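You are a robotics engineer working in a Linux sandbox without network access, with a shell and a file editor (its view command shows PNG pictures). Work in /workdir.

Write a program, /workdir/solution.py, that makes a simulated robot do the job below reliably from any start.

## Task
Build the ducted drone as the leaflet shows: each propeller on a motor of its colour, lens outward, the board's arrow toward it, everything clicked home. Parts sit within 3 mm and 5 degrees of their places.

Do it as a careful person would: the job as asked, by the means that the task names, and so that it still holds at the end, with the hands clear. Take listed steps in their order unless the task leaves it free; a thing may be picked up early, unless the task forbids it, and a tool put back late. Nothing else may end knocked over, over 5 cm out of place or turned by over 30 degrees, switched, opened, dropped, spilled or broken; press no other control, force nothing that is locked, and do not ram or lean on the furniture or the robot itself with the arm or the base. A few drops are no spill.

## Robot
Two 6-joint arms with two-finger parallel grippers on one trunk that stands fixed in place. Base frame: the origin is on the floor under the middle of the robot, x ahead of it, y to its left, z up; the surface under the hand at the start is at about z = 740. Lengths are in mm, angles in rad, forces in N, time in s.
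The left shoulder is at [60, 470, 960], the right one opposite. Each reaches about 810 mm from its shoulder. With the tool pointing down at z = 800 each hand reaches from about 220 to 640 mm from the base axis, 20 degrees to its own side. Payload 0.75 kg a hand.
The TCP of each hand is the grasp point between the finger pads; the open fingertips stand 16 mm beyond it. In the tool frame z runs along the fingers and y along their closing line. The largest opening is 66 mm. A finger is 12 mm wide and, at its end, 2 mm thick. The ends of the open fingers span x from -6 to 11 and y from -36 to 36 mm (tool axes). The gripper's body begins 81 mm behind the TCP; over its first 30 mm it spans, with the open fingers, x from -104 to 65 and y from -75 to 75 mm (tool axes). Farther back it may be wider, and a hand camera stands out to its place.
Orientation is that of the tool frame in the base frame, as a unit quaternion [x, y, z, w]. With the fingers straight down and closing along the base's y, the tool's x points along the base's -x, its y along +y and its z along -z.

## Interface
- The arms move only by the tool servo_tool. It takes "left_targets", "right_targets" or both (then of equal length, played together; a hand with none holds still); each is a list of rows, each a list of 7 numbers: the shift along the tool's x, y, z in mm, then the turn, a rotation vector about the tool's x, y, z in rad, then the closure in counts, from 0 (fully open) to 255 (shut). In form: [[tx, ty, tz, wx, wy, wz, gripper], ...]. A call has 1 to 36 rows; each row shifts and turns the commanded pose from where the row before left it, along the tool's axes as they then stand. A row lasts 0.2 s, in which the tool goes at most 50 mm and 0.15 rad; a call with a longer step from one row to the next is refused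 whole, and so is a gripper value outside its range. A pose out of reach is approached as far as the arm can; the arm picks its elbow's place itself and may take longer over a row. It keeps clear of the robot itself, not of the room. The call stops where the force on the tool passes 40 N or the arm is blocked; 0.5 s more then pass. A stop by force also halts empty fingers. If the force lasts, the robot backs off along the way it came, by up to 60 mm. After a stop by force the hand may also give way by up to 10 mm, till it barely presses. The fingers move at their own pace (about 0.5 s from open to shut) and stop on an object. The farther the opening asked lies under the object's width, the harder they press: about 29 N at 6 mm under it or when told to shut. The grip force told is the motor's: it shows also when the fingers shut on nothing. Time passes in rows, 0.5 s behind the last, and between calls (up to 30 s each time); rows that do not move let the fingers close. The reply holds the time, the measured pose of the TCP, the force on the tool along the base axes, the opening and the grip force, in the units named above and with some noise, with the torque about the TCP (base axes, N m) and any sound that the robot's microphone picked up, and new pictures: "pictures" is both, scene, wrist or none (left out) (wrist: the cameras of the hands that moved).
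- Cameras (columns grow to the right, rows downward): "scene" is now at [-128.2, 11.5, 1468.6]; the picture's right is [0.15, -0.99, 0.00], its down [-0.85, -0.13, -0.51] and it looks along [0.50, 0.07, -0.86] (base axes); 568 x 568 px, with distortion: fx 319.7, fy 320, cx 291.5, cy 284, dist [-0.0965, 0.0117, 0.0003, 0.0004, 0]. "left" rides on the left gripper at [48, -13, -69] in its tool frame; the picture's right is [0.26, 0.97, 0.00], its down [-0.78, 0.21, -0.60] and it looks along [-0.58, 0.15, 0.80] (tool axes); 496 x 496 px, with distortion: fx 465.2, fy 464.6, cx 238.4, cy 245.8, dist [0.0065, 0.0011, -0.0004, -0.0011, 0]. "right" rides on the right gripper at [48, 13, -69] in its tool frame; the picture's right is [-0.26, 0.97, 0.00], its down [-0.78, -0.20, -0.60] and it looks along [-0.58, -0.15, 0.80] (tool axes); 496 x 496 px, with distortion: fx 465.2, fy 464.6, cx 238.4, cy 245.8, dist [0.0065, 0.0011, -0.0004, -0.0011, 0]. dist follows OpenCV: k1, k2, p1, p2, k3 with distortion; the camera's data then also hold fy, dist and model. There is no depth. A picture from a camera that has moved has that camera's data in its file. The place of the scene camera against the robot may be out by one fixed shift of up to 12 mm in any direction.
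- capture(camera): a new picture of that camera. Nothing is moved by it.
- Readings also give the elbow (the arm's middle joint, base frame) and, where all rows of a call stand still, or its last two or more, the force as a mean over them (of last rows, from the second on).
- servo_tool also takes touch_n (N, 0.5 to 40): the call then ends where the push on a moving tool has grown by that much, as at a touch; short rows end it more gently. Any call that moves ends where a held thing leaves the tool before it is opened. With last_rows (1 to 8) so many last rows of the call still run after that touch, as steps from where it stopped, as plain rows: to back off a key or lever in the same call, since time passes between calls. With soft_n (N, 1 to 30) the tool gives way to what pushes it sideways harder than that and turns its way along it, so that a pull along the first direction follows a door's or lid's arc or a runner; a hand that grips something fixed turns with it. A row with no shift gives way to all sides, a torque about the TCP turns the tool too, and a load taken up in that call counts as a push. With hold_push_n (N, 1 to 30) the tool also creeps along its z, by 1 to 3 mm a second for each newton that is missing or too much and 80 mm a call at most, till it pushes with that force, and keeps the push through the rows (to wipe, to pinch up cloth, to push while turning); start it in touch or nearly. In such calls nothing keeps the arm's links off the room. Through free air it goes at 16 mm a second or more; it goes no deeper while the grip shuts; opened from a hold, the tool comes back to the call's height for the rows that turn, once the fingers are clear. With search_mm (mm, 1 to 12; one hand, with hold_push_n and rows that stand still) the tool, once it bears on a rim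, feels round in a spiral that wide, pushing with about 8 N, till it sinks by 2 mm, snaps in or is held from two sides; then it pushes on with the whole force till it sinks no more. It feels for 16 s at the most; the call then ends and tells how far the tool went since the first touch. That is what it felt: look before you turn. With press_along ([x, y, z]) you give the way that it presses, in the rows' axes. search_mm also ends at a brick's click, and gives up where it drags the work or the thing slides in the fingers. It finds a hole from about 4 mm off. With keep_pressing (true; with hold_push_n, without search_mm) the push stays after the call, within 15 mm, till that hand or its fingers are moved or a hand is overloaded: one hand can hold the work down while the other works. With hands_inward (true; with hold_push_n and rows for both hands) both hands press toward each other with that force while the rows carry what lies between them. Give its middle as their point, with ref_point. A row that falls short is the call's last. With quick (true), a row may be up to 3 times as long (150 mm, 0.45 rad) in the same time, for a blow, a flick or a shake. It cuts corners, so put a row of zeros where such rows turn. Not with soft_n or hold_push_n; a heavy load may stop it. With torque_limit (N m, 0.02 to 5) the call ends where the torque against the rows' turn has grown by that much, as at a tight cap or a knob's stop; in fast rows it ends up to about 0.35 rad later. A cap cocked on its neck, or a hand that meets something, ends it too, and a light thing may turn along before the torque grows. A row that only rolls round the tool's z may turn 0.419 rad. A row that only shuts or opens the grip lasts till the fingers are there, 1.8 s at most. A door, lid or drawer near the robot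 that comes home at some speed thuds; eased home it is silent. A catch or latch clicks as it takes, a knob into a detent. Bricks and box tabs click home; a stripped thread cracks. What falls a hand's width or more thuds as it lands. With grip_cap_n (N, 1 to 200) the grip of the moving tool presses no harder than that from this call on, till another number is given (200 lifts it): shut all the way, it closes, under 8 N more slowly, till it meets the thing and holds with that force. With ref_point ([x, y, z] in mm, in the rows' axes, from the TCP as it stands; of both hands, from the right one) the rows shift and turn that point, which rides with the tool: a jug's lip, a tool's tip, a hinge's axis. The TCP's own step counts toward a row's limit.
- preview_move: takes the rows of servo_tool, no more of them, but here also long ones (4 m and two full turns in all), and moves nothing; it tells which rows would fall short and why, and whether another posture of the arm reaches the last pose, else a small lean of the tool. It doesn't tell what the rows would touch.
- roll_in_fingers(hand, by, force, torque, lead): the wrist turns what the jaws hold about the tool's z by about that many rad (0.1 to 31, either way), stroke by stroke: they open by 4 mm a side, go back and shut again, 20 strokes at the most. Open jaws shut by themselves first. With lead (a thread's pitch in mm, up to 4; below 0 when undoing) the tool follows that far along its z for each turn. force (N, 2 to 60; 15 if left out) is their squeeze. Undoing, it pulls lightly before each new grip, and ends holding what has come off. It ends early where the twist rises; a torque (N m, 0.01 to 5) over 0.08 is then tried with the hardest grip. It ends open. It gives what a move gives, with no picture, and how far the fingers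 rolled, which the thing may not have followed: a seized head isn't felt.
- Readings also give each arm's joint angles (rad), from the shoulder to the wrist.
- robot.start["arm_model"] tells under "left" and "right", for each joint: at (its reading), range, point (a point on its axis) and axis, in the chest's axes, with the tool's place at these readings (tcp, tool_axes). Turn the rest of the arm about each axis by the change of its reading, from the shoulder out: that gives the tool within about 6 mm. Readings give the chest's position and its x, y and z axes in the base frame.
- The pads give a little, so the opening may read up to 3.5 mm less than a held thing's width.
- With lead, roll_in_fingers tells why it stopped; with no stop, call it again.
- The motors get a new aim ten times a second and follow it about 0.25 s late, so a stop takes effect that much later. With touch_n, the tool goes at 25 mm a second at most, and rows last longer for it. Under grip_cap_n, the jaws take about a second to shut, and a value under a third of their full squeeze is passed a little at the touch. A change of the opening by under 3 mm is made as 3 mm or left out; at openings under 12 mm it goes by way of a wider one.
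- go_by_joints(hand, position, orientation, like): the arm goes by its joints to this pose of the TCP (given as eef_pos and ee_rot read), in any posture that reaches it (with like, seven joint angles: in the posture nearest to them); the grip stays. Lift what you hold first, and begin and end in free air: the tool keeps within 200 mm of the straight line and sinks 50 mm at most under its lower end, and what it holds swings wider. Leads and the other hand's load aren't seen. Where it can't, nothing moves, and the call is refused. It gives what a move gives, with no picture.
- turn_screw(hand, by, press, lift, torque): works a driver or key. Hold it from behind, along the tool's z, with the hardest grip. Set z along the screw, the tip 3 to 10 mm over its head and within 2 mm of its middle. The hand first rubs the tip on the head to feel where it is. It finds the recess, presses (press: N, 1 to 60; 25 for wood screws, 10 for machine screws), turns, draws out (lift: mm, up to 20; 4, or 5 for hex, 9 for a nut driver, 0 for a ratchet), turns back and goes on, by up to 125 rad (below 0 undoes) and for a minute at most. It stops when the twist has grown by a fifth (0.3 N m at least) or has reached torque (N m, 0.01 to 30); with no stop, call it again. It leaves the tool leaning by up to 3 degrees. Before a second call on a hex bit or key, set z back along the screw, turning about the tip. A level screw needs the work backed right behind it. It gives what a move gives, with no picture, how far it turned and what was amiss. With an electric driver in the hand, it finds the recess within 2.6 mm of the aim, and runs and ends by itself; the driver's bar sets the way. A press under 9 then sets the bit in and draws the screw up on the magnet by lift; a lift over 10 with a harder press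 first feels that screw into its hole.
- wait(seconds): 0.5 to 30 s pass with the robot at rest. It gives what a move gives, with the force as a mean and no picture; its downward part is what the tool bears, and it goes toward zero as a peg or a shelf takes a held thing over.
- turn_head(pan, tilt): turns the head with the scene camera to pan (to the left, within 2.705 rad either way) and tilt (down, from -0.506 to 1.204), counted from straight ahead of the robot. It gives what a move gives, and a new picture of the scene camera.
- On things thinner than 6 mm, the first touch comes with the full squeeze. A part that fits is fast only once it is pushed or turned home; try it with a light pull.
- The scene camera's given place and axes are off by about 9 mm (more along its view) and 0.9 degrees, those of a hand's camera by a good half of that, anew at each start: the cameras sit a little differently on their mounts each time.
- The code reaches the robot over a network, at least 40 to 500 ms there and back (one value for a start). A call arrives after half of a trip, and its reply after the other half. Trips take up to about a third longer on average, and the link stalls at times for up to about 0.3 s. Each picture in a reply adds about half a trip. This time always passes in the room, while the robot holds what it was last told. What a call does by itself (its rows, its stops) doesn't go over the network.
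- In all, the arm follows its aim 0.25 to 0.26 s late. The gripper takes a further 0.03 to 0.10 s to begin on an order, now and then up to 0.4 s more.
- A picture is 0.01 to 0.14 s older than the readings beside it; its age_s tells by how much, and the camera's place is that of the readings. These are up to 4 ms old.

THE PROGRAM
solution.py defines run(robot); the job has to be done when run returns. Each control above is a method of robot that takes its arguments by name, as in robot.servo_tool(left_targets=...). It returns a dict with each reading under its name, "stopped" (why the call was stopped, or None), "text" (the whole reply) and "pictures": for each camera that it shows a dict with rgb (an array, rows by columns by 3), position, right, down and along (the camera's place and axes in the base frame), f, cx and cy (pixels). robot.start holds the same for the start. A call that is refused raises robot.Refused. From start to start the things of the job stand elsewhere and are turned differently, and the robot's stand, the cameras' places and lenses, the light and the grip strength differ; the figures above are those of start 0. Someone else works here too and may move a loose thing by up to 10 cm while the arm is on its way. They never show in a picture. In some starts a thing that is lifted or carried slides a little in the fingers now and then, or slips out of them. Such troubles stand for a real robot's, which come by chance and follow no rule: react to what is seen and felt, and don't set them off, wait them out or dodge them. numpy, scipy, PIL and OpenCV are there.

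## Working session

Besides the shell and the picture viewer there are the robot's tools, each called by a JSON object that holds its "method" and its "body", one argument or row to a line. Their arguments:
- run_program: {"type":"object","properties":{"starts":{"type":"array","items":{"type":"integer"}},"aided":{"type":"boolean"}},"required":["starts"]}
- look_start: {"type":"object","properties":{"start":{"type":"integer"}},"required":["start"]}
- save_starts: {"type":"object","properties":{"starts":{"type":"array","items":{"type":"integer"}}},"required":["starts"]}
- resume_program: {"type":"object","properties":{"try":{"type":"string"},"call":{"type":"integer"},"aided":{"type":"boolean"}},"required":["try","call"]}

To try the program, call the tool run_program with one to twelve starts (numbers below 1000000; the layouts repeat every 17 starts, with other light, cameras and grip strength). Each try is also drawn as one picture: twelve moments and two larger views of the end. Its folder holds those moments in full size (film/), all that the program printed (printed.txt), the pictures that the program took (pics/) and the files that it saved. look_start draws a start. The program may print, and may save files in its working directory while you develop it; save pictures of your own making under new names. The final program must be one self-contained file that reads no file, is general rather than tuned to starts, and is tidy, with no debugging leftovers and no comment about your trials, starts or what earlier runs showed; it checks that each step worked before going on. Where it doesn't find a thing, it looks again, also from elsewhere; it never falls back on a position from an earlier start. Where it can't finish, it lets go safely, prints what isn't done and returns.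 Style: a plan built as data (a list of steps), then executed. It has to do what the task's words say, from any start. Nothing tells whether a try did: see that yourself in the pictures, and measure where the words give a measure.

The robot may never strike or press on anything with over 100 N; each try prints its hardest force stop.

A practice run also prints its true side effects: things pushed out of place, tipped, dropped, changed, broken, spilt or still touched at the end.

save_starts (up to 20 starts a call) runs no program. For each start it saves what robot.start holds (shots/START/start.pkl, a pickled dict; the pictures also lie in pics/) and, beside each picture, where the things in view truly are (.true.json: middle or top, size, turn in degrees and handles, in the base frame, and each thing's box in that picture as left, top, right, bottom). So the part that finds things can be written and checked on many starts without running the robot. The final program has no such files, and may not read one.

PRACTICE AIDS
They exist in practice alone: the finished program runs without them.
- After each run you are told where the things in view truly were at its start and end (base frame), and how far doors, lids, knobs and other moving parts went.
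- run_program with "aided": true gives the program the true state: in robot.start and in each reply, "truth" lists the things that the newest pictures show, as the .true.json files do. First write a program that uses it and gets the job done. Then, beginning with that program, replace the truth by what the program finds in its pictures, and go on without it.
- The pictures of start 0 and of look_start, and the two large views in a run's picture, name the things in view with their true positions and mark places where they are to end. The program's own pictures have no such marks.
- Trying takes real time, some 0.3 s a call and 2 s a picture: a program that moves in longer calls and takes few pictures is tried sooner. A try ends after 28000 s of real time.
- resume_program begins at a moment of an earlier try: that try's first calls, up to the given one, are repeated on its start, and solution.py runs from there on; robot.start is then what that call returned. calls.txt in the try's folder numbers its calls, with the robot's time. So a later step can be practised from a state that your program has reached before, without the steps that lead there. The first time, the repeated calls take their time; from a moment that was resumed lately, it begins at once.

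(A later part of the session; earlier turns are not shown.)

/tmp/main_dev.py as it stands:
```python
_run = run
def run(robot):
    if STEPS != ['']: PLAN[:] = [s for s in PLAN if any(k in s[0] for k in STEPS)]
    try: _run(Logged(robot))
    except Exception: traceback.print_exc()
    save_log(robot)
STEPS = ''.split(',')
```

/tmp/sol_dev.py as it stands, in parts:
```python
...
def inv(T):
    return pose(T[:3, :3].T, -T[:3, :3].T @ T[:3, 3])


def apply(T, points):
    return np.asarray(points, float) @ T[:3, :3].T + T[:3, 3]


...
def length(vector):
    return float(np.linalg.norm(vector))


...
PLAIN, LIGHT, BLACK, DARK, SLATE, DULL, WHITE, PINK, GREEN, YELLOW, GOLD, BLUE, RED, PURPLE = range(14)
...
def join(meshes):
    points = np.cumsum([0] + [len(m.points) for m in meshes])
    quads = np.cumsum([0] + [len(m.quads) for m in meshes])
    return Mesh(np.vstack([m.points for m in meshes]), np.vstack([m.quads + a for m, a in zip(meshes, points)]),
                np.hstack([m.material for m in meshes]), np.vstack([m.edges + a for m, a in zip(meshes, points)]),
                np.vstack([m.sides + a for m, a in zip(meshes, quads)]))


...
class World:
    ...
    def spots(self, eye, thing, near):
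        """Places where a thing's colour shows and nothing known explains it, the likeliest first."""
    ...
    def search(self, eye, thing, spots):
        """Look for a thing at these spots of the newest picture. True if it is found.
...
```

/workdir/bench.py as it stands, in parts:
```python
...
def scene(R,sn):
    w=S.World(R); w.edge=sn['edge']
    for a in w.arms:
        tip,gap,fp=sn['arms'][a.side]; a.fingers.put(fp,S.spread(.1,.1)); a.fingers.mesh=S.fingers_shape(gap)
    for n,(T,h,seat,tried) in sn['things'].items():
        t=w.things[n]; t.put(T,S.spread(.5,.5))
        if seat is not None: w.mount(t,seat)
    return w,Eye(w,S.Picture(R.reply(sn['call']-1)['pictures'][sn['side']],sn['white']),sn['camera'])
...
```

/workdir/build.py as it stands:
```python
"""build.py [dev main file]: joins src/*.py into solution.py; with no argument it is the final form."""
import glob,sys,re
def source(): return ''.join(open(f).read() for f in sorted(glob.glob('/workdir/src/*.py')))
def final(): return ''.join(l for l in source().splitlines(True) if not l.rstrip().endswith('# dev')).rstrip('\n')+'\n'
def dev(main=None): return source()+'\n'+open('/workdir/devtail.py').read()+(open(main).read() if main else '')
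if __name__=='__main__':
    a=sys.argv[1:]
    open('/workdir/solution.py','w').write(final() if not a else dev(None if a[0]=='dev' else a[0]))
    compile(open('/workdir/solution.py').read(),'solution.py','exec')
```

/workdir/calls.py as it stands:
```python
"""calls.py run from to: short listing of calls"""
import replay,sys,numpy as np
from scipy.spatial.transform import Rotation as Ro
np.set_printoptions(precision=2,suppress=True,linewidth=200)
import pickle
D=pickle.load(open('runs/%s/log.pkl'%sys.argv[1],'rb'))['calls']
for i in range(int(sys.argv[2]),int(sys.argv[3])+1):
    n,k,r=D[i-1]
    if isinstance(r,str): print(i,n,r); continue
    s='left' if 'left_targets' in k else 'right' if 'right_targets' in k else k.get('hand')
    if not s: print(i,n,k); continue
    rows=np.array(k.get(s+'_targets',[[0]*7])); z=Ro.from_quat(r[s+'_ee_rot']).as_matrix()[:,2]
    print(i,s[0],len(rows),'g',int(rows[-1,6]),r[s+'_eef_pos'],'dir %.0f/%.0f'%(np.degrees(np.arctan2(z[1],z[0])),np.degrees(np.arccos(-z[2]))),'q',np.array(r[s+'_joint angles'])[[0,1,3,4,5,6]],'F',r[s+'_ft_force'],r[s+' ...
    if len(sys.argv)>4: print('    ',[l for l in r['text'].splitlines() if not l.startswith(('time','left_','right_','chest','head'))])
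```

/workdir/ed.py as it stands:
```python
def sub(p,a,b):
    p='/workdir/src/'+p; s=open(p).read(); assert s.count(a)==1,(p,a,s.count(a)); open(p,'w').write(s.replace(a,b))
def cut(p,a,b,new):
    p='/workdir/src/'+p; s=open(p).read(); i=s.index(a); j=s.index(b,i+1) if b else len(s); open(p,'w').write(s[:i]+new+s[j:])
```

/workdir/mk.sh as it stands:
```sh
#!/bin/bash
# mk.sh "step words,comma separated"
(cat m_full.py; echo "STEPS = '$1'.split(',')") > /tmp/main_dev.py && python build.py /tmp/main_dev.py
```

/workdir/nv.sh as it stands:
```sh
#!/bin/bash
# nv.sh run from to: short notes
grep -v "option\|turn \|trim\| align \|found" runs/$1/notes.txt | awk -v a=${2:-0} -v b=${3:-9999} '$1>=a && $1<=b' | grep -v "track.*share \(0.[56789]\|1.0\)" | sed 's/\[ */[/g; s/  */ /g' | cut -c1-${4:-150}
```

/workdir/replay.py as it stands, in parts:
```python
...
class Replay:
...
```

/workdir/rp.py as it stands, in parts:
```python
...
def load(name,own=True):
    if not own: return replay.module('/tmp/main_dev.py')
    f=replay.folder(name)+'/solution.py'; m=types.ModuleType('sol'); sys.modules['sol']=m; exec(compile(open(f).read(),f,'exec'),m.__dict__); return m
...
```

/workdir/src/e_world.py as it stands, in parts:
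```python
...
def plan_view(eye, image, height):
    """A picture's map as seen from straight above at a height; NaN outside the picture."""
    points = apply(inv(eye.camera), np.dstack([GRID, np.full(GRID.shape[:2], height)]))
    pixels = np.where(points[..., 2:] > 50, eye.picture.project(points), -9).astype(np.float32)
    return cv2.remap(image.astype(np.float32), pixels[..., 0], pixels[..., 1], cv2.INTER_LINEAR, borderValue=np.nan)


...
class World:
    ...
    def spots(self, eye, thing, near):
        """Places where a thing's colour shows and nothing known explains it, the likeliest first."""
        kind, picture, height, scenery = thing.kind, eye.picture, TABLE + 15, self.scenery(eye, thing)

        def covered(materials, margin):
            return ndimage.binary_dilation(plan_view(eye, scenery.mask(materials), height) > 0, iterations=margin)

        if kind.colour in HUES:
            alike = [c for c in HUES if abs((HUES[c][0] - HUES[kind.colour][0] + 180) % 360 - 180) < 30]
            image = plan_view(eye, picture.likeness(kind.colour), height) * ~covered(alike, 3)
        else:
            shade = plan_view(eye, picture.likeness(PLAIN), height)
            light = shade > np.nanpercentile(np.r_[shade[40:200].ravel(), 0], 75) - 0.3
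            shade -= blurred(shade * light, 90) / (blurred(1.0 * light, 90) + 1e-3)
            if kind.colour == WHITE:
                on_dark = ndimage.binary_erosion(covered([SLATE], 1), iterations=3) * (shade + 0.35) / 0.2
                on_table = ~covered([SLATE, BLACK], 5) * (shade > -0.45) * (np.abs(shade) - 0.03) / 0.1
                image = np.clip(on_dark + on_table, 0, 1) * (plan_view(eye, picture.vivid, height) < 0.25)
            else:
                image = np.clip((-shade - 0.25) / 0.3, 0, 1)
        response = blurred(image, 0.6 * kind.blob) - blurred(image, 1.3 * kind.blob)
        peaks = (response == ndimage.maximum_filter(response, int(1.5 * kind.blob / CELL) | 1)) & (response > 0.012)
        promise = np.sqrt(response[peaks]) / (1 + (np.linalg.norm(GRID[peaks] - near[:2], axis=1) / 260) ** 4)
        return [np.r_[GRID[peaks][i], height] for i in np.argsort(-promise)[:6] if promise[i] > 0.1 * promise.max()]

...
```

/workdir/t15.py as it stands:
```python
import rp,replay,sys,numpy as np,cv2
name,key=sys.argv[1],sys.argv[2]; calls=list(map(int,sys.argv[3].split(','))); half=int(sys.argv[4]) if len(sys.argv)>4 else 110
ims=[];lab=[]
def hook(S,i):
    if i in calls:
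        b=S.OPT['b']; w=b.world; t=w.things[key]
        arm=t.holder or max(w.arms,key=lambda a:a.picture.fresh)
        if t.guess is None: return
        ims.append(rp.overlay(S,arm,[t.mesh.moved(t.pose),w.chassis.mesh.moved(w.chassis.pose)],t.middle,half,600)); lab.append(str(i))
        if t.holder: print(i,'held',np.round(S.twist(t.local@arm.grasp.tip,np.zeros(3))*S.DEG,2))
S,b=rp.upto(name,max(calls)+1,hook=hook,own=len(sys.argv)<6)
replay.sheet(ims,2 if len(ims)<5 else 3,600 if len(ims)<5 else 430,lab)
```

```bash
cd /workdir && python build.py dev >/dev/null; ./mk.sh ""; export OMP_NUM_THREADS=1; time python t15.py 021_start52 "duct 3" 266,267,268,270,275,276 250 | tail; ./nv.sh 021_start52 306 335 170; python calls.py 021_start52 286 308 | cut -c1-150
```

```text
266 held [-1.51 -0.06  0.5  -2.08 -0.5   0.13]
267 held [-1.44 -0.11  0.56 -2.02 -0.51  0.01]
268 held [ -4.67 -11.61  -0.15  -4.69   0.52  -3.  ]
270 held [ -9.74 -10.54  -1.71  -4.84   1.77  -1.41]
275 held [-12.51  -9.34  -2.39  -4.16   1.93  -1.09]
276 Setback on the way to fit duct 3: the chassis is not where it was
276 Setback on the way to fit duct 3: 'NoneType' object is not subscriptable
306 went to 28.00 [-7.47 7.15 -3.33 0.07 -5.6 25.26] [9.7 -8.3 -2.5]
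325 went to 0.00 [0.94 2. -0.55 1.18 0.24 16.15] [2.8 -2.8 1.6]
326 went to 0.00 [0.12 0.06 0.79 -0.02 -0.94 7.46] [5.7 -6.6 0.2]
327 went to 0.00 [-0.01 -0.14 0.35 -0.14 -1.51 4.6 ] [-2.3 2.9 10.1]
328 went to 0.00 [-0.28 0.06 0.34 -0.05 -1.45 4.23] [-1.6 -0.2 12.5]
329 pressed 7 [383.46 64.98 759.02] [0.6 0.3 14.2] 1.80
286 r 3 g 255 [322.9, 28.0, 765.1] dir 33/9 q [ 1.11  0.89  1.17 -0.1   0.95  0.17] F [0.3, 2.2, 8.8] 17.1 
287 r 15 g 255 [379.4, 5.1, 764.8] dir 71/6 q [ 0.97  0.95  1.04  0.03  1.05 -0.82] F [-6.7, -7.4, -0.3] 17.1 
288 r 1 g 255 [379.4, 4.5, 764.4] dir 72/6 q [ 0.97  0.95  1.04  0.03  1.06 -0.82] F [-5.2, -6.4, -1.1] 17.1 
289 r 3 g 124 [380.3, 5.7, 764.5] dir 71/6 q [ 0.97  0.95  1.04  0.03  1.05 -0.82] F [1.6, 2.1, -0.3] 34.3 
290 r 7 g 124 [381.1, 6.4, 793.7] dir 69/6 q [ 0.97  0.91  1.03  0.03  1.1  -0.81] F [0.4, 2.1, -3.9] 34.3 
291 r 23 g 124 [291.5, -507.5, 1005.6] dir -94/4 q [-0.1  -0.4   2.15 -0.08  1.38 -0.1 ] F [-0.4, 0.6, -4.4] 34.3 
292 l 27 g 255 [380.9, 61.3, 824.2] dir -180/15 q [ 0.83  0.87  1.02  0.19  1.44 -0.03] F [1.1, -2.4, 1.6] 1.8 
293 l 6 g 255 [385.0, 60.7, 807.4] dir 179/15 q [ 0.83  0.9   1.    0.19  1.42 -0.04] F [-8.5, 8.6, 3.1] 1.8 
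294 l 3 g 255 [385.5, 60.0, 806.6] dir 179/15 q [ 0.83  0.91  1.    0.18  1.42 -0.03] F [-1.2, 1.3, 5.3] 1.8 
295 l 3 g 255 [385.5, 59.5, 805.0] dir 180/14 q [ 0.83  0.91  1.    0.19  1.41 -0.02] F [3.5, -3.1, 5.7] 1.8 
296 l 3 g 255 [384.7, 61.4, 805.5] dir 179/15 q [ 0.83  0.91  1.    0.19  1.42 -0.04] F [1.2, -0.5, 3.7] 1.8 
297 l 3 g 255 [384.9, 61.0, 805.4] dir 179/15 q [ 0.83  0.91  1.    0.19  1.42 -0.04] F [2.7, -2.2, 4.7] 1.8 
298 l 3 g 255 [384.8, 61.0, 805.1] dir 179/15 q [ 0.83  0.91  1.    0.19  1.42 -0.04] F [4.5, -3.8, 4.9] 1.8 
299 l 1 g 255 [384.7, 61.0, 805.1] dir 179/15 q [ 0.83  0.91  1.    0.19  1.42 -0.03] F [1.0, -0.1, 3.8] 1.8 
300 l 3 g 255 [384.3, 60.9, 804.7] dir 179/15 q [ 0.83  0.91  1.    0.19  1.42 -0.04] F [4.0, -4.1, 4.9] 1.8 
301 l 1 g 255 [384.2, 60.9, 804.5] dir 179/15 q [ 0.83  0.91  1.    0.2   1.42 -0.04] F [4.3, -2.6, 4.9] 1.8 
302 l 5 g 255 [381.4, 61.6, 795.9] dir 178/16 q [ 0.83  0.93  1.    0.2   1.42 -0.04] F [-2.1, 2.5, 6.2] 2.8 
303 l 5 g 255 [384.8, 60.0, 798.1] dir -177/16 q [ 0.82  0.92  1.01  0.21  1.39 -0.05] F [8.4, -7.3, 2.3] 2.1 
304 l 5 g 255 [386.6, 58.9, 798.1] dir -170/16 q [ 0.81  0.91  1.02  0.24  1.37 -0.07] F [5.0, -5.6, 0.3] 1.8 
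305 l 4 g 255 [386.7, 59.2, 803.6] dir -171/16 q [ 0.81  0.91  1.02  0.24  1.39 -0.06] F [-1.0, 0.8, -4.6] 1.8 
306 l 3 g 255 [387.1, 60.4, 803.4] dir -173/15 q [ 0.82  0.9   1.03  0.22  1.38 -0.07] F [9.7, -8.3, -2.5] 1.8 
307 l 3 g 255 [388.7, 58.5, 798.9] dir 163/9 q [0.86 0.9  1.03 0.09 1.35 0.06] F [0.8, -1.9, -1.7] 1.8 
308 l 3 g 255 [387.3, 60.4, 799.7] dir 152/9 q [0.87 0.9  1.03 0.06 1.36 0.09] F [0.0, -0.3, -3.5] 1.8 
real	2m12.772s
user	2m10.586s
sys	0m3.262s
```

View /workdir/v/m.png

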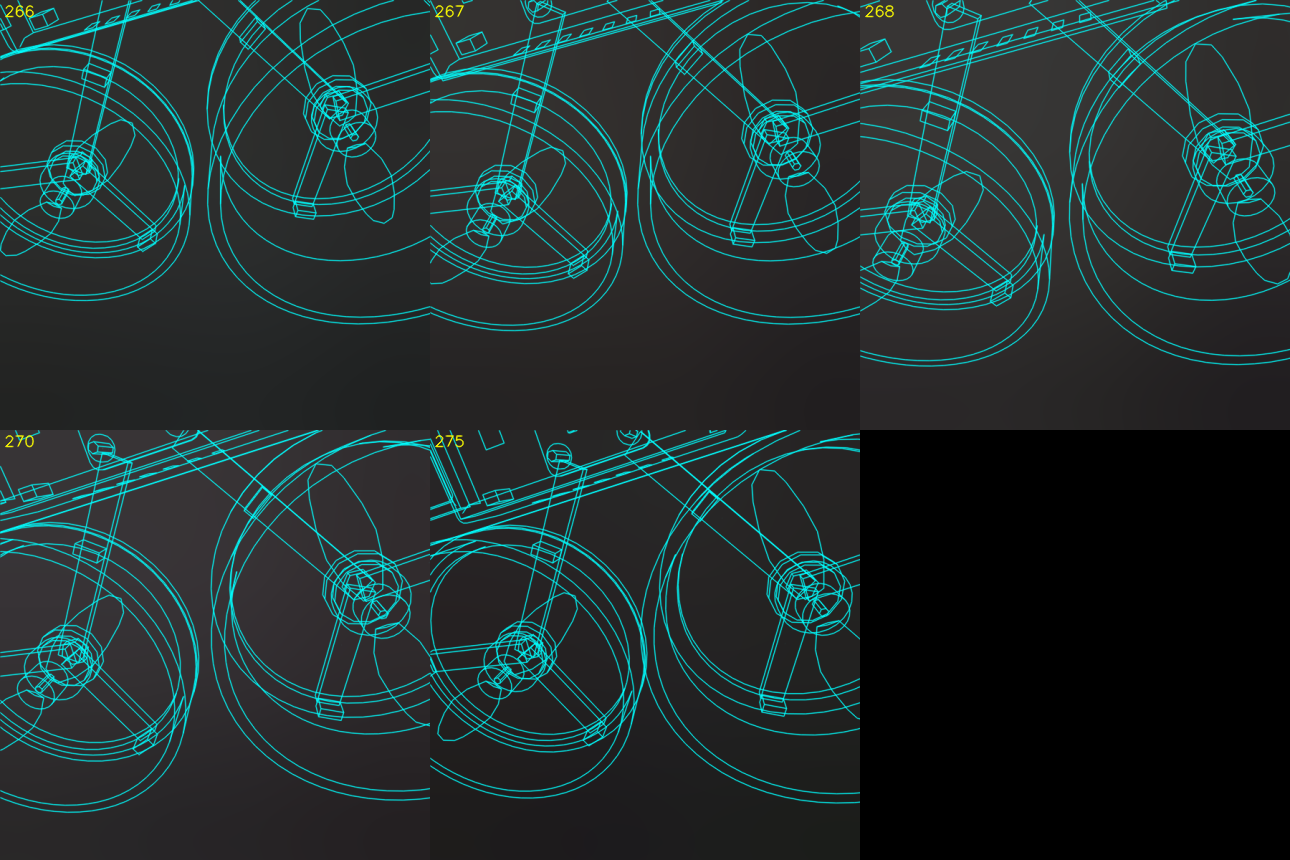

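```bash
cd /workdir && cat pv.py; grep -n "def overlay" -A14 rp.py; python pv.py 021_start52 266 267 268 270 275 276
```

```text
"""pv.py run call[,call..] [cols size]: sheet of the pictures that these calls returned."""
import sys,replay,numpy as np
R=replay.Replay(sys.argv[1]); ims=[];lab=[]
for c in sys.argv[2].split(','):
    i=int(c)-1
    for k,p in R.reply(i)['pictures'].items():
        ims.append((255*(p['rgb']/255)**0.7).astype(np.uint8)); lab.append('%s %s'%(c,k))
replay.sheet(ims,int(sys.argv[3]) if len(sys.argv)>3 else 3,int(sys.argv[4]) if len(sys.argv)>4 else 420,lab)
15:def overlay(S,eye,meshes,centre=None,half=80,size=600,marks=(),cam=None,pic=None):
16-    p=pic or eye.picture; view=S.inv(eye.camera if cam is None else cam)
17-    c=p.size/2 if centre is None else p.project(S.apply(view,centre)); half=int(half); x0,y0=np.clip((c-half).astype(int),0,p.size-2*half); k=size/(2*half)
18-    img=cv2.resize(np.clip(255*(p.rgb[y0:y0+2*half,x0:x0+2*half]/255)**0.65,0,255).astype(np.uint8),(size,size),interpolation=cv2.INTER_CUBIC)
19-    P=lambda q: tuple(np.round(((q-(x0,y0)+0.5)*k-0.5)*16).astype(int))
20-    for m in meshes:
21-        m=m.moved(view); front=(m.heights<0)[m.sides]
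22-        sharp=(m.normals[m.sides[:,0]]*m.normals[m.sides[:,1]]).sum(1)<0.6
23-        for a,b in m.points[m.edges[(front[:,0]!=front[:,1])|(front.all(1)&sharp)]]:
24-            if min(a[2],b[2])>10: cv2.line(img,P(p.project(a)),P(p.project(b)),(0,255,255),1,cv2.LINE_AA,4)
25-    for q in marks: cv2.circle(img,P(p.project(S.apply(view,q))),32,(255,0,0),-1,cv2.LINE_AA,4)
26-    return img
```

```bash
cd /workdir && python pv.py 021_start52 266,267,268,270,275,276
```

```text
(no output)
```

View /workdir/v/m.png

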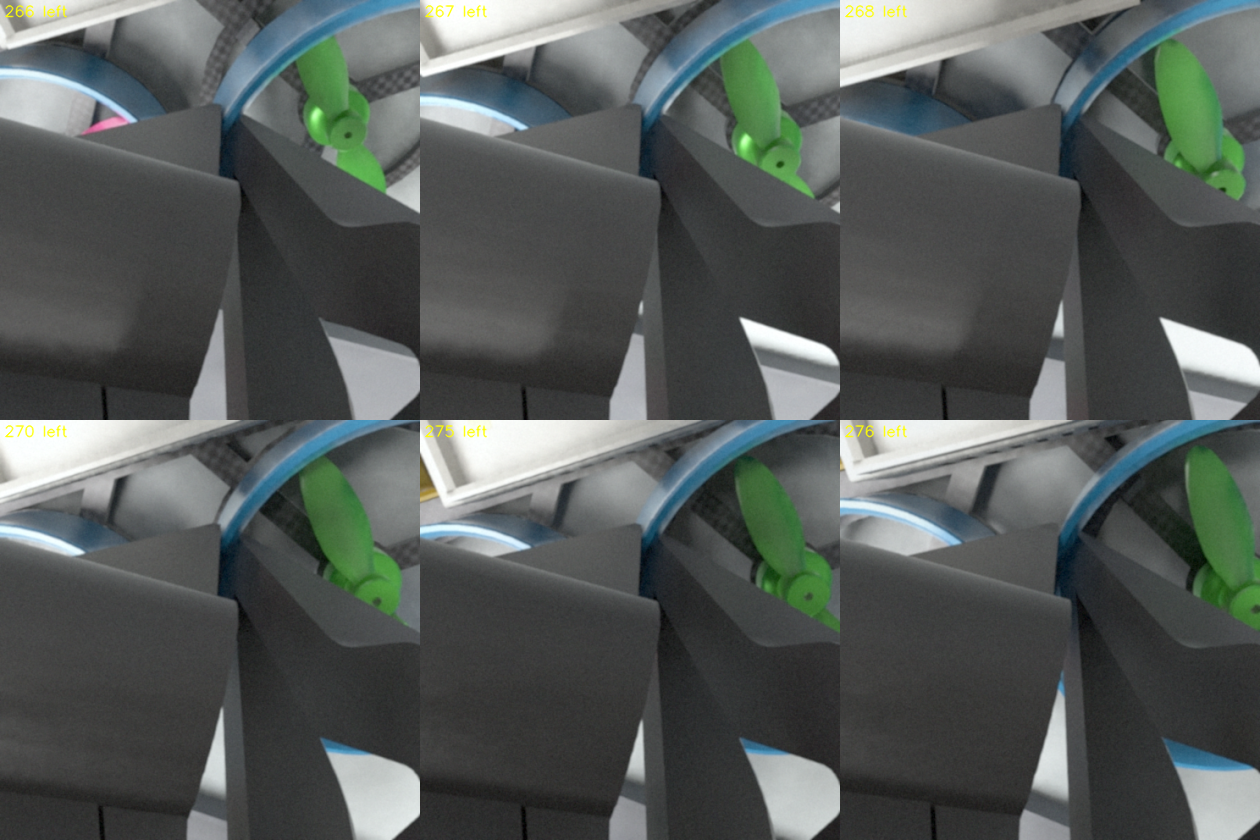

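```bash
cd /workdir && grep -n "canopy" runs/021_start45/notes.txt | grep -v "track" | awk '$2<110' | cut -c1-170 | awk 'NR<=12 || /found|SETBACK|STEP/' | head -40; grep -c "option.*canopy" runs/021_start45/notes.txt; grep "STEP" runs/021_start45/notes.txt | head -8; python calls.py 021_start45 1 17 | cut -c1-90
```

```text
67:  8      option right canopy share 0.25 hits 50 odd 27.2 blur 34/9 [ 0.7  -4.78 10.52 41.2  -4.1  -5.44] (489.9 -179.2 745.9) yaw 90.4 tilt 0.2
68:  8      option right canopy share 0.26 hits 10 odd 18.9 blur 33/11 [-0.03  1.21 -1.94 38.33 -2.8  -4.58] (493.0 -184.7 745.8) yaw 110.3 tilt 0.3
69:  8      option right canopy share 0.38 hits 19 odd 11.3 blur 34/11 [-0.34  2.97 -5.8  28.   -5.04 -4.84] (479.1 -198.6 745.6) yaw 30.5 tilt 0.2
70:  8      option right canopy share 0.07 hits 22 odd 27.2 blur 34/9 [ 0.36 -2.2   5.03 40.22  9.96  1.63] (504.0 -179.0 745.6) yaw 90.5 tilt 0.2
71:  8      option right canopy share 0.36 hits 23 odd 19.4 blur 33/9 [ -0.13   3.31  -5.67  33.19 -14.62 -10.32] (469.5 -205.4 746.2) yaw 24.5 tilt 0.6
72:  8      option right canopy share 0.11 hits 26 odd 5.3 blur 25/3 [ -0.11   1.52  -2.87  12.61 -13.39  -7.04] (613.7 -135.4 739.9) yaw 159.8 tilt 0.2
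79:  9      option right canopy share 0.10 hits 8 odd 0.5 blur 21/3 [-0.13  1.39 -2.99 -2.88 -1.26 -0.34] (508.1 -277.7 744.9) yaw 10.2 tilt 0.1
80:  9      option right canopy share 0.08 hits 14 odd 6.5 blur 21/3 [ 0.26 -2.9   6.59 15.27  7.3   2.2 ] (511.7 -257.8 745.2) yaw -7.2 tilt 0.2
81:  9      option right canopy share 0.18 hits 28 odd 6.2 blur 22/5 [ 0.39 -4.51 10.77 10.04  4.83  1.5 ] (511.2 -265.0 745.1) yaw 161.4 tilt 0.4
82:  9      option right canopy share 0.18 hits 28 odd 1.6 blur 21/5 [ 0.16  2.19 -6.16  1.63  0.03 -0.07] (511.6 -264.4 745.0) yaw 158.8 tilt 0.8
83:  9      option right canopy share 0.10 hits 20 odd 9.4 blur 30/15 [ 0.86 -6.73 14.99  2.96 -7.59 -3.75] (357.8 -278.5 745.1) yaw 91.5 tilt 0.1
84:  9      option right canopy share 0.15 hits 61 odd 1.3 blur 23/5 [-0.52  2.98 -5.6  -0.52 -0.17  0.09] (451.0 -134.5 739.9) yaw 179.9 tilt 0.4
248: 68 STEP fit the canopy time 227
448: 95 SETBACK the canopy is nowhere to be seen 
363
  0 STEP look over the table time 0
 17 STEP slide the chassis within easy reach time 76
 32 STEP fit the flight board time 137
 50 STEP fit the nose camera time 180
 68 STEP fit the canopy time 227
123 STEP fit the antenna time 586
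152 STEP fit pink propeller 1 time 656
175 STEP fit green propeller 1 time 707
1 r 1 g 0 [295.3, -498.7, 1006.9] dir 135/0 q [-0.12 -0.39  2.14  0.    1.39 -0.12] F [6.5
2 l 1 g 0 [294.9, 499.4, 1007.0] dir 180/0 q [-0.12 -0.38  2.13  0.    1.4  -0.13] F [6.0,
3 turn_head {'pan': 0.0, 'tilt': 0.95}
4 r 18 g 0 [538.8, -297.5, 848.3] dir -164/12 q [0.34 0.82 1.01 0.01 1.52 0.08] F [2.2, 1.
5 r 11 g 0 [534.1, -350.3, 846.6] dir -174/14 q [ 0.23  0.77  1.12  0.03  1.49 -0.02] F [-
6 r 13 g 0 [468.0, -253.3, 848.2] dir -160/13 q [ 0.48  0.66  1.32  0.03  1.39 -0.01] F [1
7 r 12 g 0 [446.1, -341.8, 849.5] dir -176/13 q [0.3  0.48 1.63 0.05 1.25 0.06] F [1.9, 0.
8 r 17 g 0 [551.2, -273.9, 846.7] dir -162/11 q [ 0.38  0.91  0.85  0.01  1.58 -0.1 ] F [2
9 r 18 g 0 [393.3, -249.4, 847.5] dir -162/12 q [0.56 0.46 1.68 0.05 1.21 0.07] F [1.4, 0.
10 r 16 g 0 [252.2, -334.7, 849.9] dir -160/11 q [0.58 0.01 2.36 0.05 0.97 0.09] F [1.3, 1
11 r 11 g 0 [256.5, -274.1, 848.8] dir -145/11 q [0.76 0.13 2.2  0.04 1.01 0.01] F [1.4, 0
12 r 21 g 0 [524.6, -182.9, 835.6] dir 115/2 q [0.54 0.81 1.06 0.04 1.27 0.06] F [2.2, 1.7
13 r 14 g 0 [400.9, -194.5, 848.0] dir -147/12 q [ 0.67  0.57  1.48  0.02  1.29 -0.06] F [
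14 r 12 g 0 [388.9, -278.2, 847.8] dir -161/11 q [0.51 0.4  1.77 0.04 1.16 0.03] F [2.0, 0
15 r 13 g 0 [333.5, -368.0, 851.6] dir -177/11 q [0.32 0.15 2.15 0.06 1.03 0.09] F [0.6, 1
16 r 11 g 0 [383.9, -380.6, 848.9] dir -176/11 q [0.25 0.27 1.97 0.04 1.08 0.04] F [1.3, -
17 r 13 g 0 [342.9, -266.1, 847.7] dir -162/11 q [0.59 0.31 1.92 0.06 1.1  0.1 ] F [1.5, 0
```

```bash
cd /workdir && grep "canopy" runs/021_start45/notes.txt | awk '$1>=68 && $1<=104' | grep -v "share 0\.[0-4]" | cut -c1-170 | head -40; python calls.py 021_start45 68 104 | cut -c1-60 | awk '{printf "%s %s %s %s %s | ", $1,$2,$6,$7,$8} END {print ""}'; python pv.py 021_start45 3,8,12,70,71,72
```

```text
 68 STEP fit the canopy time 227
 82      option right canopy share 0.53 hits 31 odd 0.3 blur 18/5 [-0.21  1.28 -2.55  0.13  1.82  0.68] (631.3 -200.2 740.1) yaw 2.9 tilt 0.1
 82      option right canopy share 0.53 hits 31 odd 1.8 blur 18/5 [ 0.41 -2.79  6.66 -3.25  0.4   0.07] (631.1 -199.1 740.3) yaw 5.6 tilt 0.2
 82      option right canopy share 0.53 hits 31 odd 0.3 blur 19/5 [ 0.08 -0.64  1.73 -0.7   1.94  0.6 ] (631.2 -199.6 740.3) yaw 4.6 tilt 0.1
 82      option right canopy share 0.50 hits 25 odd 3.5 blur 19/5 [ 0.59 -3.88  9.   -4.92  2.32  1.2 ] (631.0 -197.9 740.1) yaw 9.5 tilt 0.2
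 82      option right canopy share 0.53 hits 29 odd 0.8 blur 18/5 [-0.15  1.69 -3.66  1.32  2.89  0.83] (631.1 -202.2 740.4) yaw 177.6 tilt 0.1
 95 SETBACK the canopy is nowhere to be seen 
 99      option right canopy share 1.00 hits 18 odd 0.1 blur 20/9 [-1.01  1.83 -1.68 -0.25 -0.39 -0.23] (397.9 -118.3 740.0) yaw 152.4 tilt 1.1
 99      option right canopy share 0.85 hits 18 odd 0.1 blur 20/27 [-0.28 -0.94  1.57 -0.3  -0.42 -0.28] (395.7 -116.9 740.0) yaw 154.2 tilt 0.3
 99      option right canopy share 0.75 hits 6 odd 0.1 blur 21/7 [-0.19  1.16 -1.84 -0.31 -0.55 -0.33] (395.7 -119.2 739.9) yaw 146.2 tilt 0.2
 99      option right canopy share 1.00 hits 12 odd 0.2 blur 22/21 [ 1.32  0.82 -2.87 -1.03 -0.38 -0.54] (388.9 -114.2 760.2) yaw 158.8 tilt 1.7
 99      option left canopy share 0.50 hits 33 odd 1.6 blur 39/5 [  0.38   2.68  -7.02  17.56 -12.35   7.28] (534.3 393.4 751.1) yaw 41.8 tilt 91.2
 99      option left canopy share 0.50 hits 2 odd 2.9 blur 41/5 [-2.26  6.27 -2.77 37.48 26.13 16.79] (597.7 388.8 793.4) yaw -174.1 tilt 176.0
104      option right canopy share 0.64 hits 12 odd 4.6 blur 28/21 [-11.5    0.04  -8.53   6.41  -2.03  -3.63] (357.9 -373.8 794.3) yaw -23.6 tilt 158.3
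104      option right canopy share 0.55 hits 9 odd 5.0 blur 28/21 [-11.86   0.03  -8.21   6.95  -2.69  -3.97] (357.1 -373.3 794.3) yaw 156.3 tilt 158.2
104      option right canopy share 0.90 hits 63 odd 2.9 blur 26/5 [ 1.69 -9.16  7.83 -1.22 -0.82  1.94] (436.6 -424.9 786.0) yaw 40.9 tilt 108.1
68 r [379.0, -21.4, 802.8] | 69 r [301.5, -499.7, 1009.9] | 70 capture    | 71 r [550.4, -273.8, 845.9] | 72 r [389.0, -251.7, 848.1] | 73 r [248.5, -318.9, 849.5] | 74 r [258.6, -282.8, 848.5] | 75 r [402.2, -154.9, 844.8] | 76 r [337.7, -353.3, 847.6] | 77 r [304.2, -501.1, 1007.9] | 78 turn_head 0.95}   | 79 r [556.4, -411.3, 843.4] | 80 r [465.1, -406.0, 847.7] | 81 r [321.2, -395.4, 849.3] | 82 r [552.0, -235.4, 839.8] | 83 r [461.8, -190.9, 847.5] | 84 r [415.7, -200.9, 847.1] | 85 r [437.9, -326.8, 876.9] | 86 r [409.9, -330.4, 868.0] | 87 r [568.5, -318.3, 867.1] | 88 r [416.3, -184.4, 866.7] | 89 r [413.1, -460.5, 869.4] | 90 r [245.8, -324.2, 872.1] | 91 r [549.0, -185.9, 853.1] | 92 r [571.8, -464.5, 869.3] | 93 r [261.1, -190.4, 868.5] | 94 r [334.5, -425.4, 871.2] | 95 r [395.7, -41.3, 854.8] | 96 r [395.3, -41.6, 854.0] | 97 r [394.6, -42.5, 853.8] | 98 l [292.3, 500.0, 1008.2] | 99 l [292.3, 500.0, 1008.2] | 100 r [304.3, -499.4, 1007.4] | 101 turn_head 0.95}   | 102 r [558.2, -406.8, 846.7] | 103 r [429.0, -401.6, 849.3] | 104 r [321.6, -393.6, 848.8] | 
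```

```bash
cd /workdir && python pv.py 021_start45 70,71,82,87,91,104; grep "canopy" runs/021_start45/notes.txt | awk '$1>=104 && $1<=112' | grep -v "share 0\.[0-4]" | cut -c1-170 | head
```

```text
104      option right canopy share 0.64 hits 12 odd 4.6 blur 28/21 [-11.5    0.04  -8.53   6.41  -2.03  -3.63] (357.9 -373.8 794.3) yaw -23.6 tilt 158.3
104      option right canopy share 0.55 hits 9 odd 5.0 blur 28/21 [-11.86   0.03  -8.21   6.95  -2.69  -3.97] (357.1 -373.3 794.3) yaw 156.3 tilt 158.2
104      option right canopy share 0.90 hits 63 odd 2.9 blur 26/5 [ 1.69 -9.16  7.83 -1.22 -0.82  1.94] (436.6 -424.9 786.0) yaw 40.9 tilt 108.1
105      option right canopy share 1.00 hits 16 odd 0.1 blur 24/3 [ 1.34 -0.92  2.25 -0.28 -0.07  0.1 ] (410.5 -172.9 786.1) yaw 9.5 tilt 178.8
105      option right canopy share 1.00 hits 15 odd 0.2 blur 24/3 [ 1.46 -1.    2.44 -0.29 -0.08  0.11] (410.5 -173.0 786.1) yaw -170.7 tilt 178.7
105      option right canopy share 1.00 hits 15 odd 0.1 blur 24/3 [-1.06  0.7  -1.81 -0.17 -0.06  0.06] (409.0 -173.3 786.1) yaw -172.0 tilt 179.0
105      option right canopy share 0.94 hits 15 odd 0.1 blur 24/3 [-1.03  0.57 -1.84  0.29  0.08 -0.11] (410.1 -173.2 786.3) yaw 8.0 tilt 179.0
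105      option right canopy share 1.00 hits 194 odd 1.9 blur 19/25 [-0.01 -1.99  6.23 -0.48 -0.37 -7.13] (586.4 -203.8 746.3) yaw 1.3 tilt 0.9
105      option right canopy share 1.00 hits 187 odd 2.9 blur 19/25 [-0.94  4.5  -7.93  2.85  0.48 -6.97] (586.4 -203.8 746.4) yaw -178.7 tilt 0.9
105      option right canopy share 1.00 hits 201 odd 5.5 blur 19/25 [ 0.41 -5.15 13.33 -3.69 -0.46 -6.95] (586.5 -203.7 746.3) yaw 1.4 tilt 1.0
```

View /workdir/v/m.png

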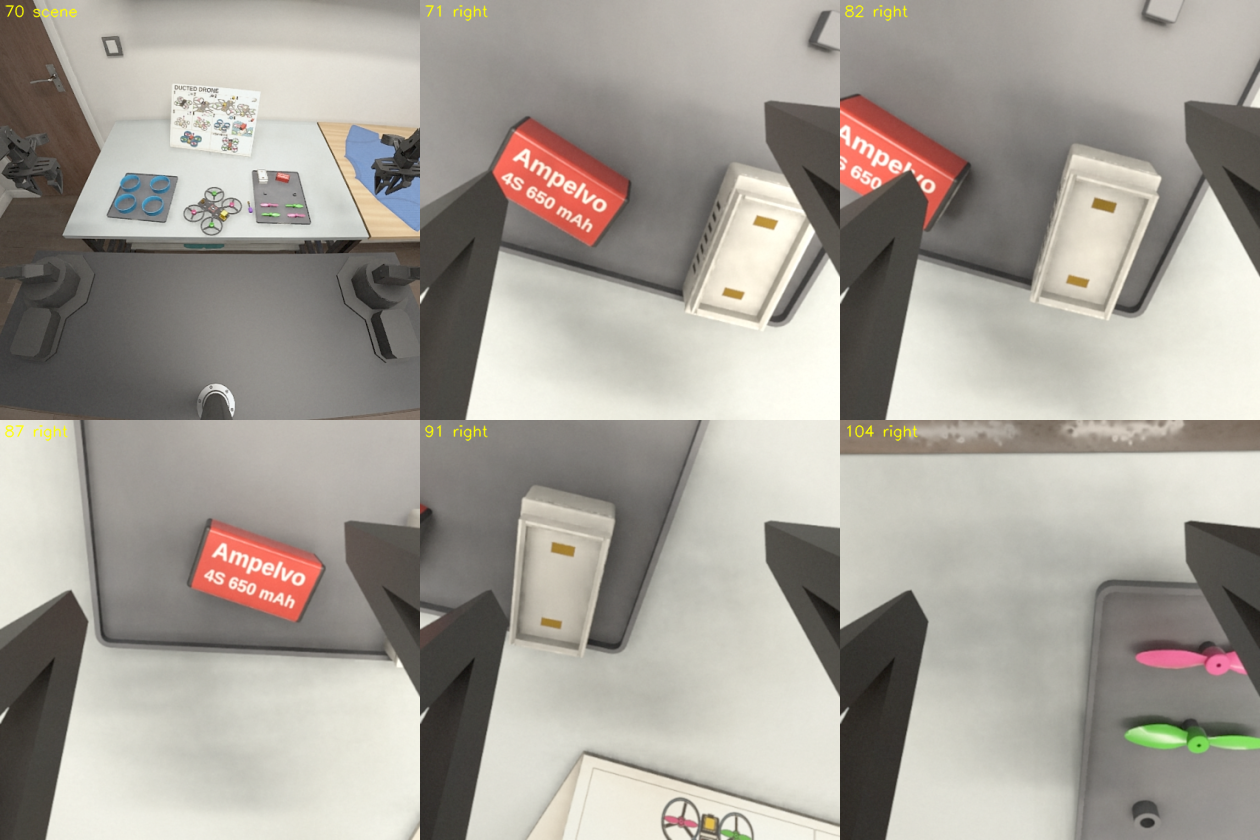

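```bash
cd /workdir && cat snap.py; export OMP_NUM_THREADS=1; grep -n "def module" -A12 replay.py; grep -n "def upto" -A12 rp.py
```

```text
"""snap.py run: keeps the beliefs after each hand picture."""
import rp,replay,sys,pickle,numpy as np
for name in sys.argv[1:]:
    out=[]; last={}
    def hook(S,i):
        if 'b' not in S.OPT: return
        w=S.OPT['b'].world
        for a in w.arms:
            if a.picture.fresh and last.get(a.side) is not a.picture:
                last[a.side]=a.picture
                out.append(dict(call=i,side=a.side,camera=a.camera,white=a.picture.white,edge=w.edge,arms={b.side:(b.tip,b.gap,b.fingers.pose) for b in w.arms},
                    things={n:(t.pose,t.holder and t.holder.side,t.seat,len(t.tried)) for n,t in w.things.items() if t.guess is not None}))
    rp.upto(name,None,hook=hook)
    pickle.dump(out,open('snaps/%s.pkl'%name,'wb')); print(name,len(out),flush=True)
2:def module(main=None):
3-    m=types.ModuleType('sol'); sys.modules['sol']=m; open('/tmp/sol_dev.py','w').write(build.dev(main)); exec(compile(build.dev(main),'/tmp/sol_dev.py','exec'),m.__dict__); return m
4-def folder(name): 
5-    f=glob.glob('runs/%s'%name) or glob.glob('runs/%s*'%name); assert len(f)==1,f; return f[0]
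6-class Done(BaseException): pass
7-class Replay:
8-    replay=True
9-    class Refused(Exception): pass
10-    def __init__(s,name,stop=None):
11-        s.dir=folder(name); D=pickle.load(open(s.dir+'/log.pkl','rb')); s.start,s.calls,s.i,s.stop=D['start'],D['calls'],0,stop
12-        files=sorted(f for f in glob.glob(s.dir+'/pics/*.png')); n=sum(len(c[2]['pictures']) for c in s.calls if isinstance(c[2],dict)); s.files={}; it=iter(files[len(files)-n:])
13-        for i,c in enumerate(s.calls):
14-            if isinstance(c[2],dict):
6:def upto(name,call,own=True,draw=False,hook=None):
7-    S=load(name,own); S.OPT['draw']=draw; R=replay.Replay(name,call)
8-    if hook:
9-        reply=R.reply
10-        def wrapped(i): hook(S,i); return reply(i)
11-        R.reply=wrapped
12-    try: S.run(R)
13-    except replay.Done: pass
14-    return S,S.OPT['b']
15-def overlay(S,eye,meshes,centre=None,half=80,size=600,marks=(),cam=None,pic=None):
16-    p=pic or eye.picture; view=S.inv(eye.camera if cam is None else cam)
17-    c=p.size/2 if centre is None else p.project(S.apply(view,centre)); half=int(half); x0,y0=np.clip((c-half).astype(int),0,p.size-2*half); k=size/(2*half)
18-    img=cv2.resize(np.clip(255*(p.rgb[y0:y0+2*half,x0:x0+2*half]/255)**0.65,0,255).astype(np.uint8),(size,size),interpolation=cv2.INTER_CUBIC)
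```

```bash
cd /workdir && export OMP_NUM_THREADS=1 && sed -i 's/rp.upto(name,None,hook=hook)/rp.upto(name,int(os.environ.get("STOP",0)) or None,hook=hook)/; s/^import rp,replay/import os,rp,replay/' snap.py && (STOP=112 timeout 560 python snap.py 021_start45 021_start60 020_start49 > v/s1.txt 2>&1 &) ; STOP=90 timeout 560 python snap.py 020_start38 020_start42 021_start37 021_start41 021_start47 2>&1 | grep -v Setback; sleep 5; cat v/s1.txt
```

```text
020_start38 53
020_start42 52
021_start37 48
021_start41 50
021_start47 54
```

```bash
cd /workdir && export OMP_NUM_THREADS=1 && sleep 20; cat v/s1.txt; ls snaps; cat > t18.py <<'EOF'
"""where the canopy's spots lie against its later known pose"""
import bench,replay,pickle,glob,sys,numpy as np
S=bench.S; res=[]
for f in sorted(glob.glob('snaps/*.pkl')):
    name=f[6:-4]; R=replay.Replay(name); snaps=pickle.load(open(f,'rb'))
    if name=='016_start32': continue
    held=[i for i,sn in enumerate(snaps) if 'canopy' in sn['things'] and sn['things']['canopy'][1]]
    if not held: continue
    T=snaps[held[0]-1]['things']['canopy'][0]; mid=S.apply(T,(0,0,15)); out=[]
    for sn in snaps[:held[0]]:
        p=S.apply(S.inv(sn['camera']),mid)
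        if not(110<S.length(p)<330 and abs(p[0]/p[2])<0.33 and abs(p[1]/p[2])<0.42 and p[2]>0) or any(v[1] for v in sn['things'].values()): continue
        if 'canopy' in sn['things'] and S.length(sn['things']['canopy'][0][:3,3]-T[:3,3])>25: continue
        w,eye=bench.scene(R,sn); t=w.things['canopy']; t.guess=None
        d=[S.length((s-mid)[:2]) for s in w.spots(eye,t,mid)[:3]]
        o='%d:%s'%(sn['call'],'%d@%d'%(min(d),np.argmin(d)) if d else '-')
        if len(sys.argv)>1:
            ok=w.search(eye,t,w.spots(eye,t,mid)[:3]); o+='' if ok and S.length((t.middle-mid)[:2])<20 else ' WRONG' if ok else ' MISS'
        out.append(o); res.append(min(d+[99]))
    print(name,'tray' if T[2,3]>743 else 'table',' '.join(out),flush=True)
print(np.mean(np.array(res)<30),np.median(res))
EOF
python t18.py
```

```text
016_start17.pkl
016_start18.pkl
016_start20.pkl
016_start24.pkl
016_start26.pkl
016_start27.pkl
016_start28.pkl
016_start29.pkl
016_start31.pkl
016_start32.pkl
020_start38.pkl
020_start42.pkl
021_start37.pkl
021_start41.pkl
021_start47.pkl
016_start17 tray 6:15@0 43:11@0 44:19@0 45:19@0 46:16@0 68:4@0 69:2@0
016_start18 tray 7:17@0 8:9@1 26:22@0 27:28@0 28:78@0 30:79@0 49:8@0 50:17@0 51:19@1 53:21@1 68:12@0
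016_start20 tray 5:15@1 6:8@0 22:7@0 23:12@0 24:33@0 26:31@0 44:6@0
016_start24 tray 4:9@0 5:9@0 83:7@0
016_start27 tray 6:8@0 8:1@0 10:11@0 24:14@0 25:17@0 26:33@0 30:37@0 62:6@0 63:1@0
016_start28 tray 5:20@0 7:13@0 24:10@0 25:7@0 41:11@1 42:18@1 61:3@0
016_start29 tray 5:16@0 50:6@0 51:0@0
016_start31 tray 7:6@0 71:8@1
020_start38 table 7:33@1 43:31@0 63:6@1
020_start42 table 7:34@0
021_start37 tray 6:6@0 24:9@0 25:9@0 27:23@0 29:23@0 44:12@0
021_start47 tray 7:10@0 29:11@0 30:16@0 31:33@0 35:29@0 68:6@0 69:2@0
0.8484848484848485 12.092407996306708
```

```bash
cd /workdir && export OMP_NUM_THREADS=1 && sleep 200; cat v/s1.txt; ls snaps | tail -5; pgrep -af snap.py
```

```text
18 Setback on the way to slide the chassis within easy reach: the chassis is not where it was
95 Setback on the way to fit the canopy: the canopy is nowhere to be seen
021_start45 79
68 Setback on the way to fit the canopy: the canopy is not where it was
021_start60 60
020_start49 60
021_start37.pkl
021_start41.pkl
021_start45.pkl
021_start47.pkl
021_start60.pkl
```

```bash
cd /workdir && export OMP_NUM_THREADS=1 && python t18.py | tail -5; cat > e1.py <<'EOF'
from ed import *
sub('e_world.py','''                on_dark = ndimage.binary_erosion(covered([SLATE], 1), iterations=3) * (shade + 0.35) / 0.2
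                on_table = ~covered([SLATE, BLACK], 5) * (shade > -0.45) * (np.abs(shade) - 0.03) / 0.1
                image = np.clip(on_dark + on_table, 0, 1) * (plan_view(eye, picture.vivid, height) < 0.25)
''','''                tray = covered([SLATE], 1) & np.isfinite(shade)
                grey = np.median(np.r_[shade[tray & ~covered([BLACK], 2)], -0.6])
                on_tray = ndimage.binary_erosion(tray, iterations=3) * (1 - shade / grey - 0.35) / 0.35
                on_table = ~covered([SLATE, BLACK], 5) * (shade > -0.45) * (np.abs(shade) - 0.03) / 0.1
                image = np.clip(on_tray + on_table, 0, 1) * (plan_view(eye, picture.vivid, height) < 0.25)
''')
EOF
python e1.py; python t18.py
```

```text
021_start37 tray 6:6@0 24:9@0 25:9@0 27:23@0 29:23@0 44:12@0
021_start45 tray 6:73@0 8:25@2 12:79@0 33:48@1 34:16@1 35:17@2 37:26@2 71:85@0 82:73@1 83:55@1 91:85@0 105:44@2 106:49@0 107:11@2
021_start47 tray 7:10@0 29:11@0 30:16@0 31:33@0 35:29@0 68:6@0 69:2@0
021_start60 tray 5:35@1 75:6@0 76:9@0 77:4@0
0.7386363636363636 16.187004294370187
016_start17 tray 6:10@0 43:11@0 44:19@0 45:16@0 46:16@0 68:7@0 69:3@0
016_start18 tray 7:19@0 8:9@1 26:20@0 27:28@0 28:29@1 30:24@1 49:8@0 50:17@0 51:30@0 53:46@0 68:12@0
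016_start20 tray 5:15@1 6:8@0 22:7@0 23:12@0 24:19@0 26:19@0 44:3@0
016_start24 tray 4:14@0 5:9@0 83:5@0
016_start27 tray 6:8@0 8:1@0 10:11@0 24:12@0 25:15@0 26:20@0 30:20@0 62:8@0 63:2@0
016_start28 tray 5:20@0 7:13@0 24:10@0 25:7@0 41:11@0 42:18@1 61:2@0
016_start29 tray 5:16@0 50:6@0 51:3@0
016_start31 tray 7:5@0 71:8@1
020_start38 table 7:33@1 43:31@0 63:6@1
020_start42 table 7:34@0
020_start49 table 4:85@0 7:31@0 64:53@0 65:27@0
021_start37 tray 6:6@0 24:6@0 25:9@0 27:14@0 29:17@0 44:8@0
021_start45 tray 6:69@2 8:25@2 12:79@0 33:48@1 34:16@1 35:17@2 37:26@2 71:86@0 82:73@1 83:55@1 91:85@0 105:44@2 106:49@0 107:11@2
021_start47 tray 7:7@0 29:11@0 30:16@0 31:20@0 35:21@0 68:6@0 69:2@0
021_start60 tray 5:35@2 75:4@0 76:12@0 77:6@0
0.7954545454545454 15.37194043192853
```

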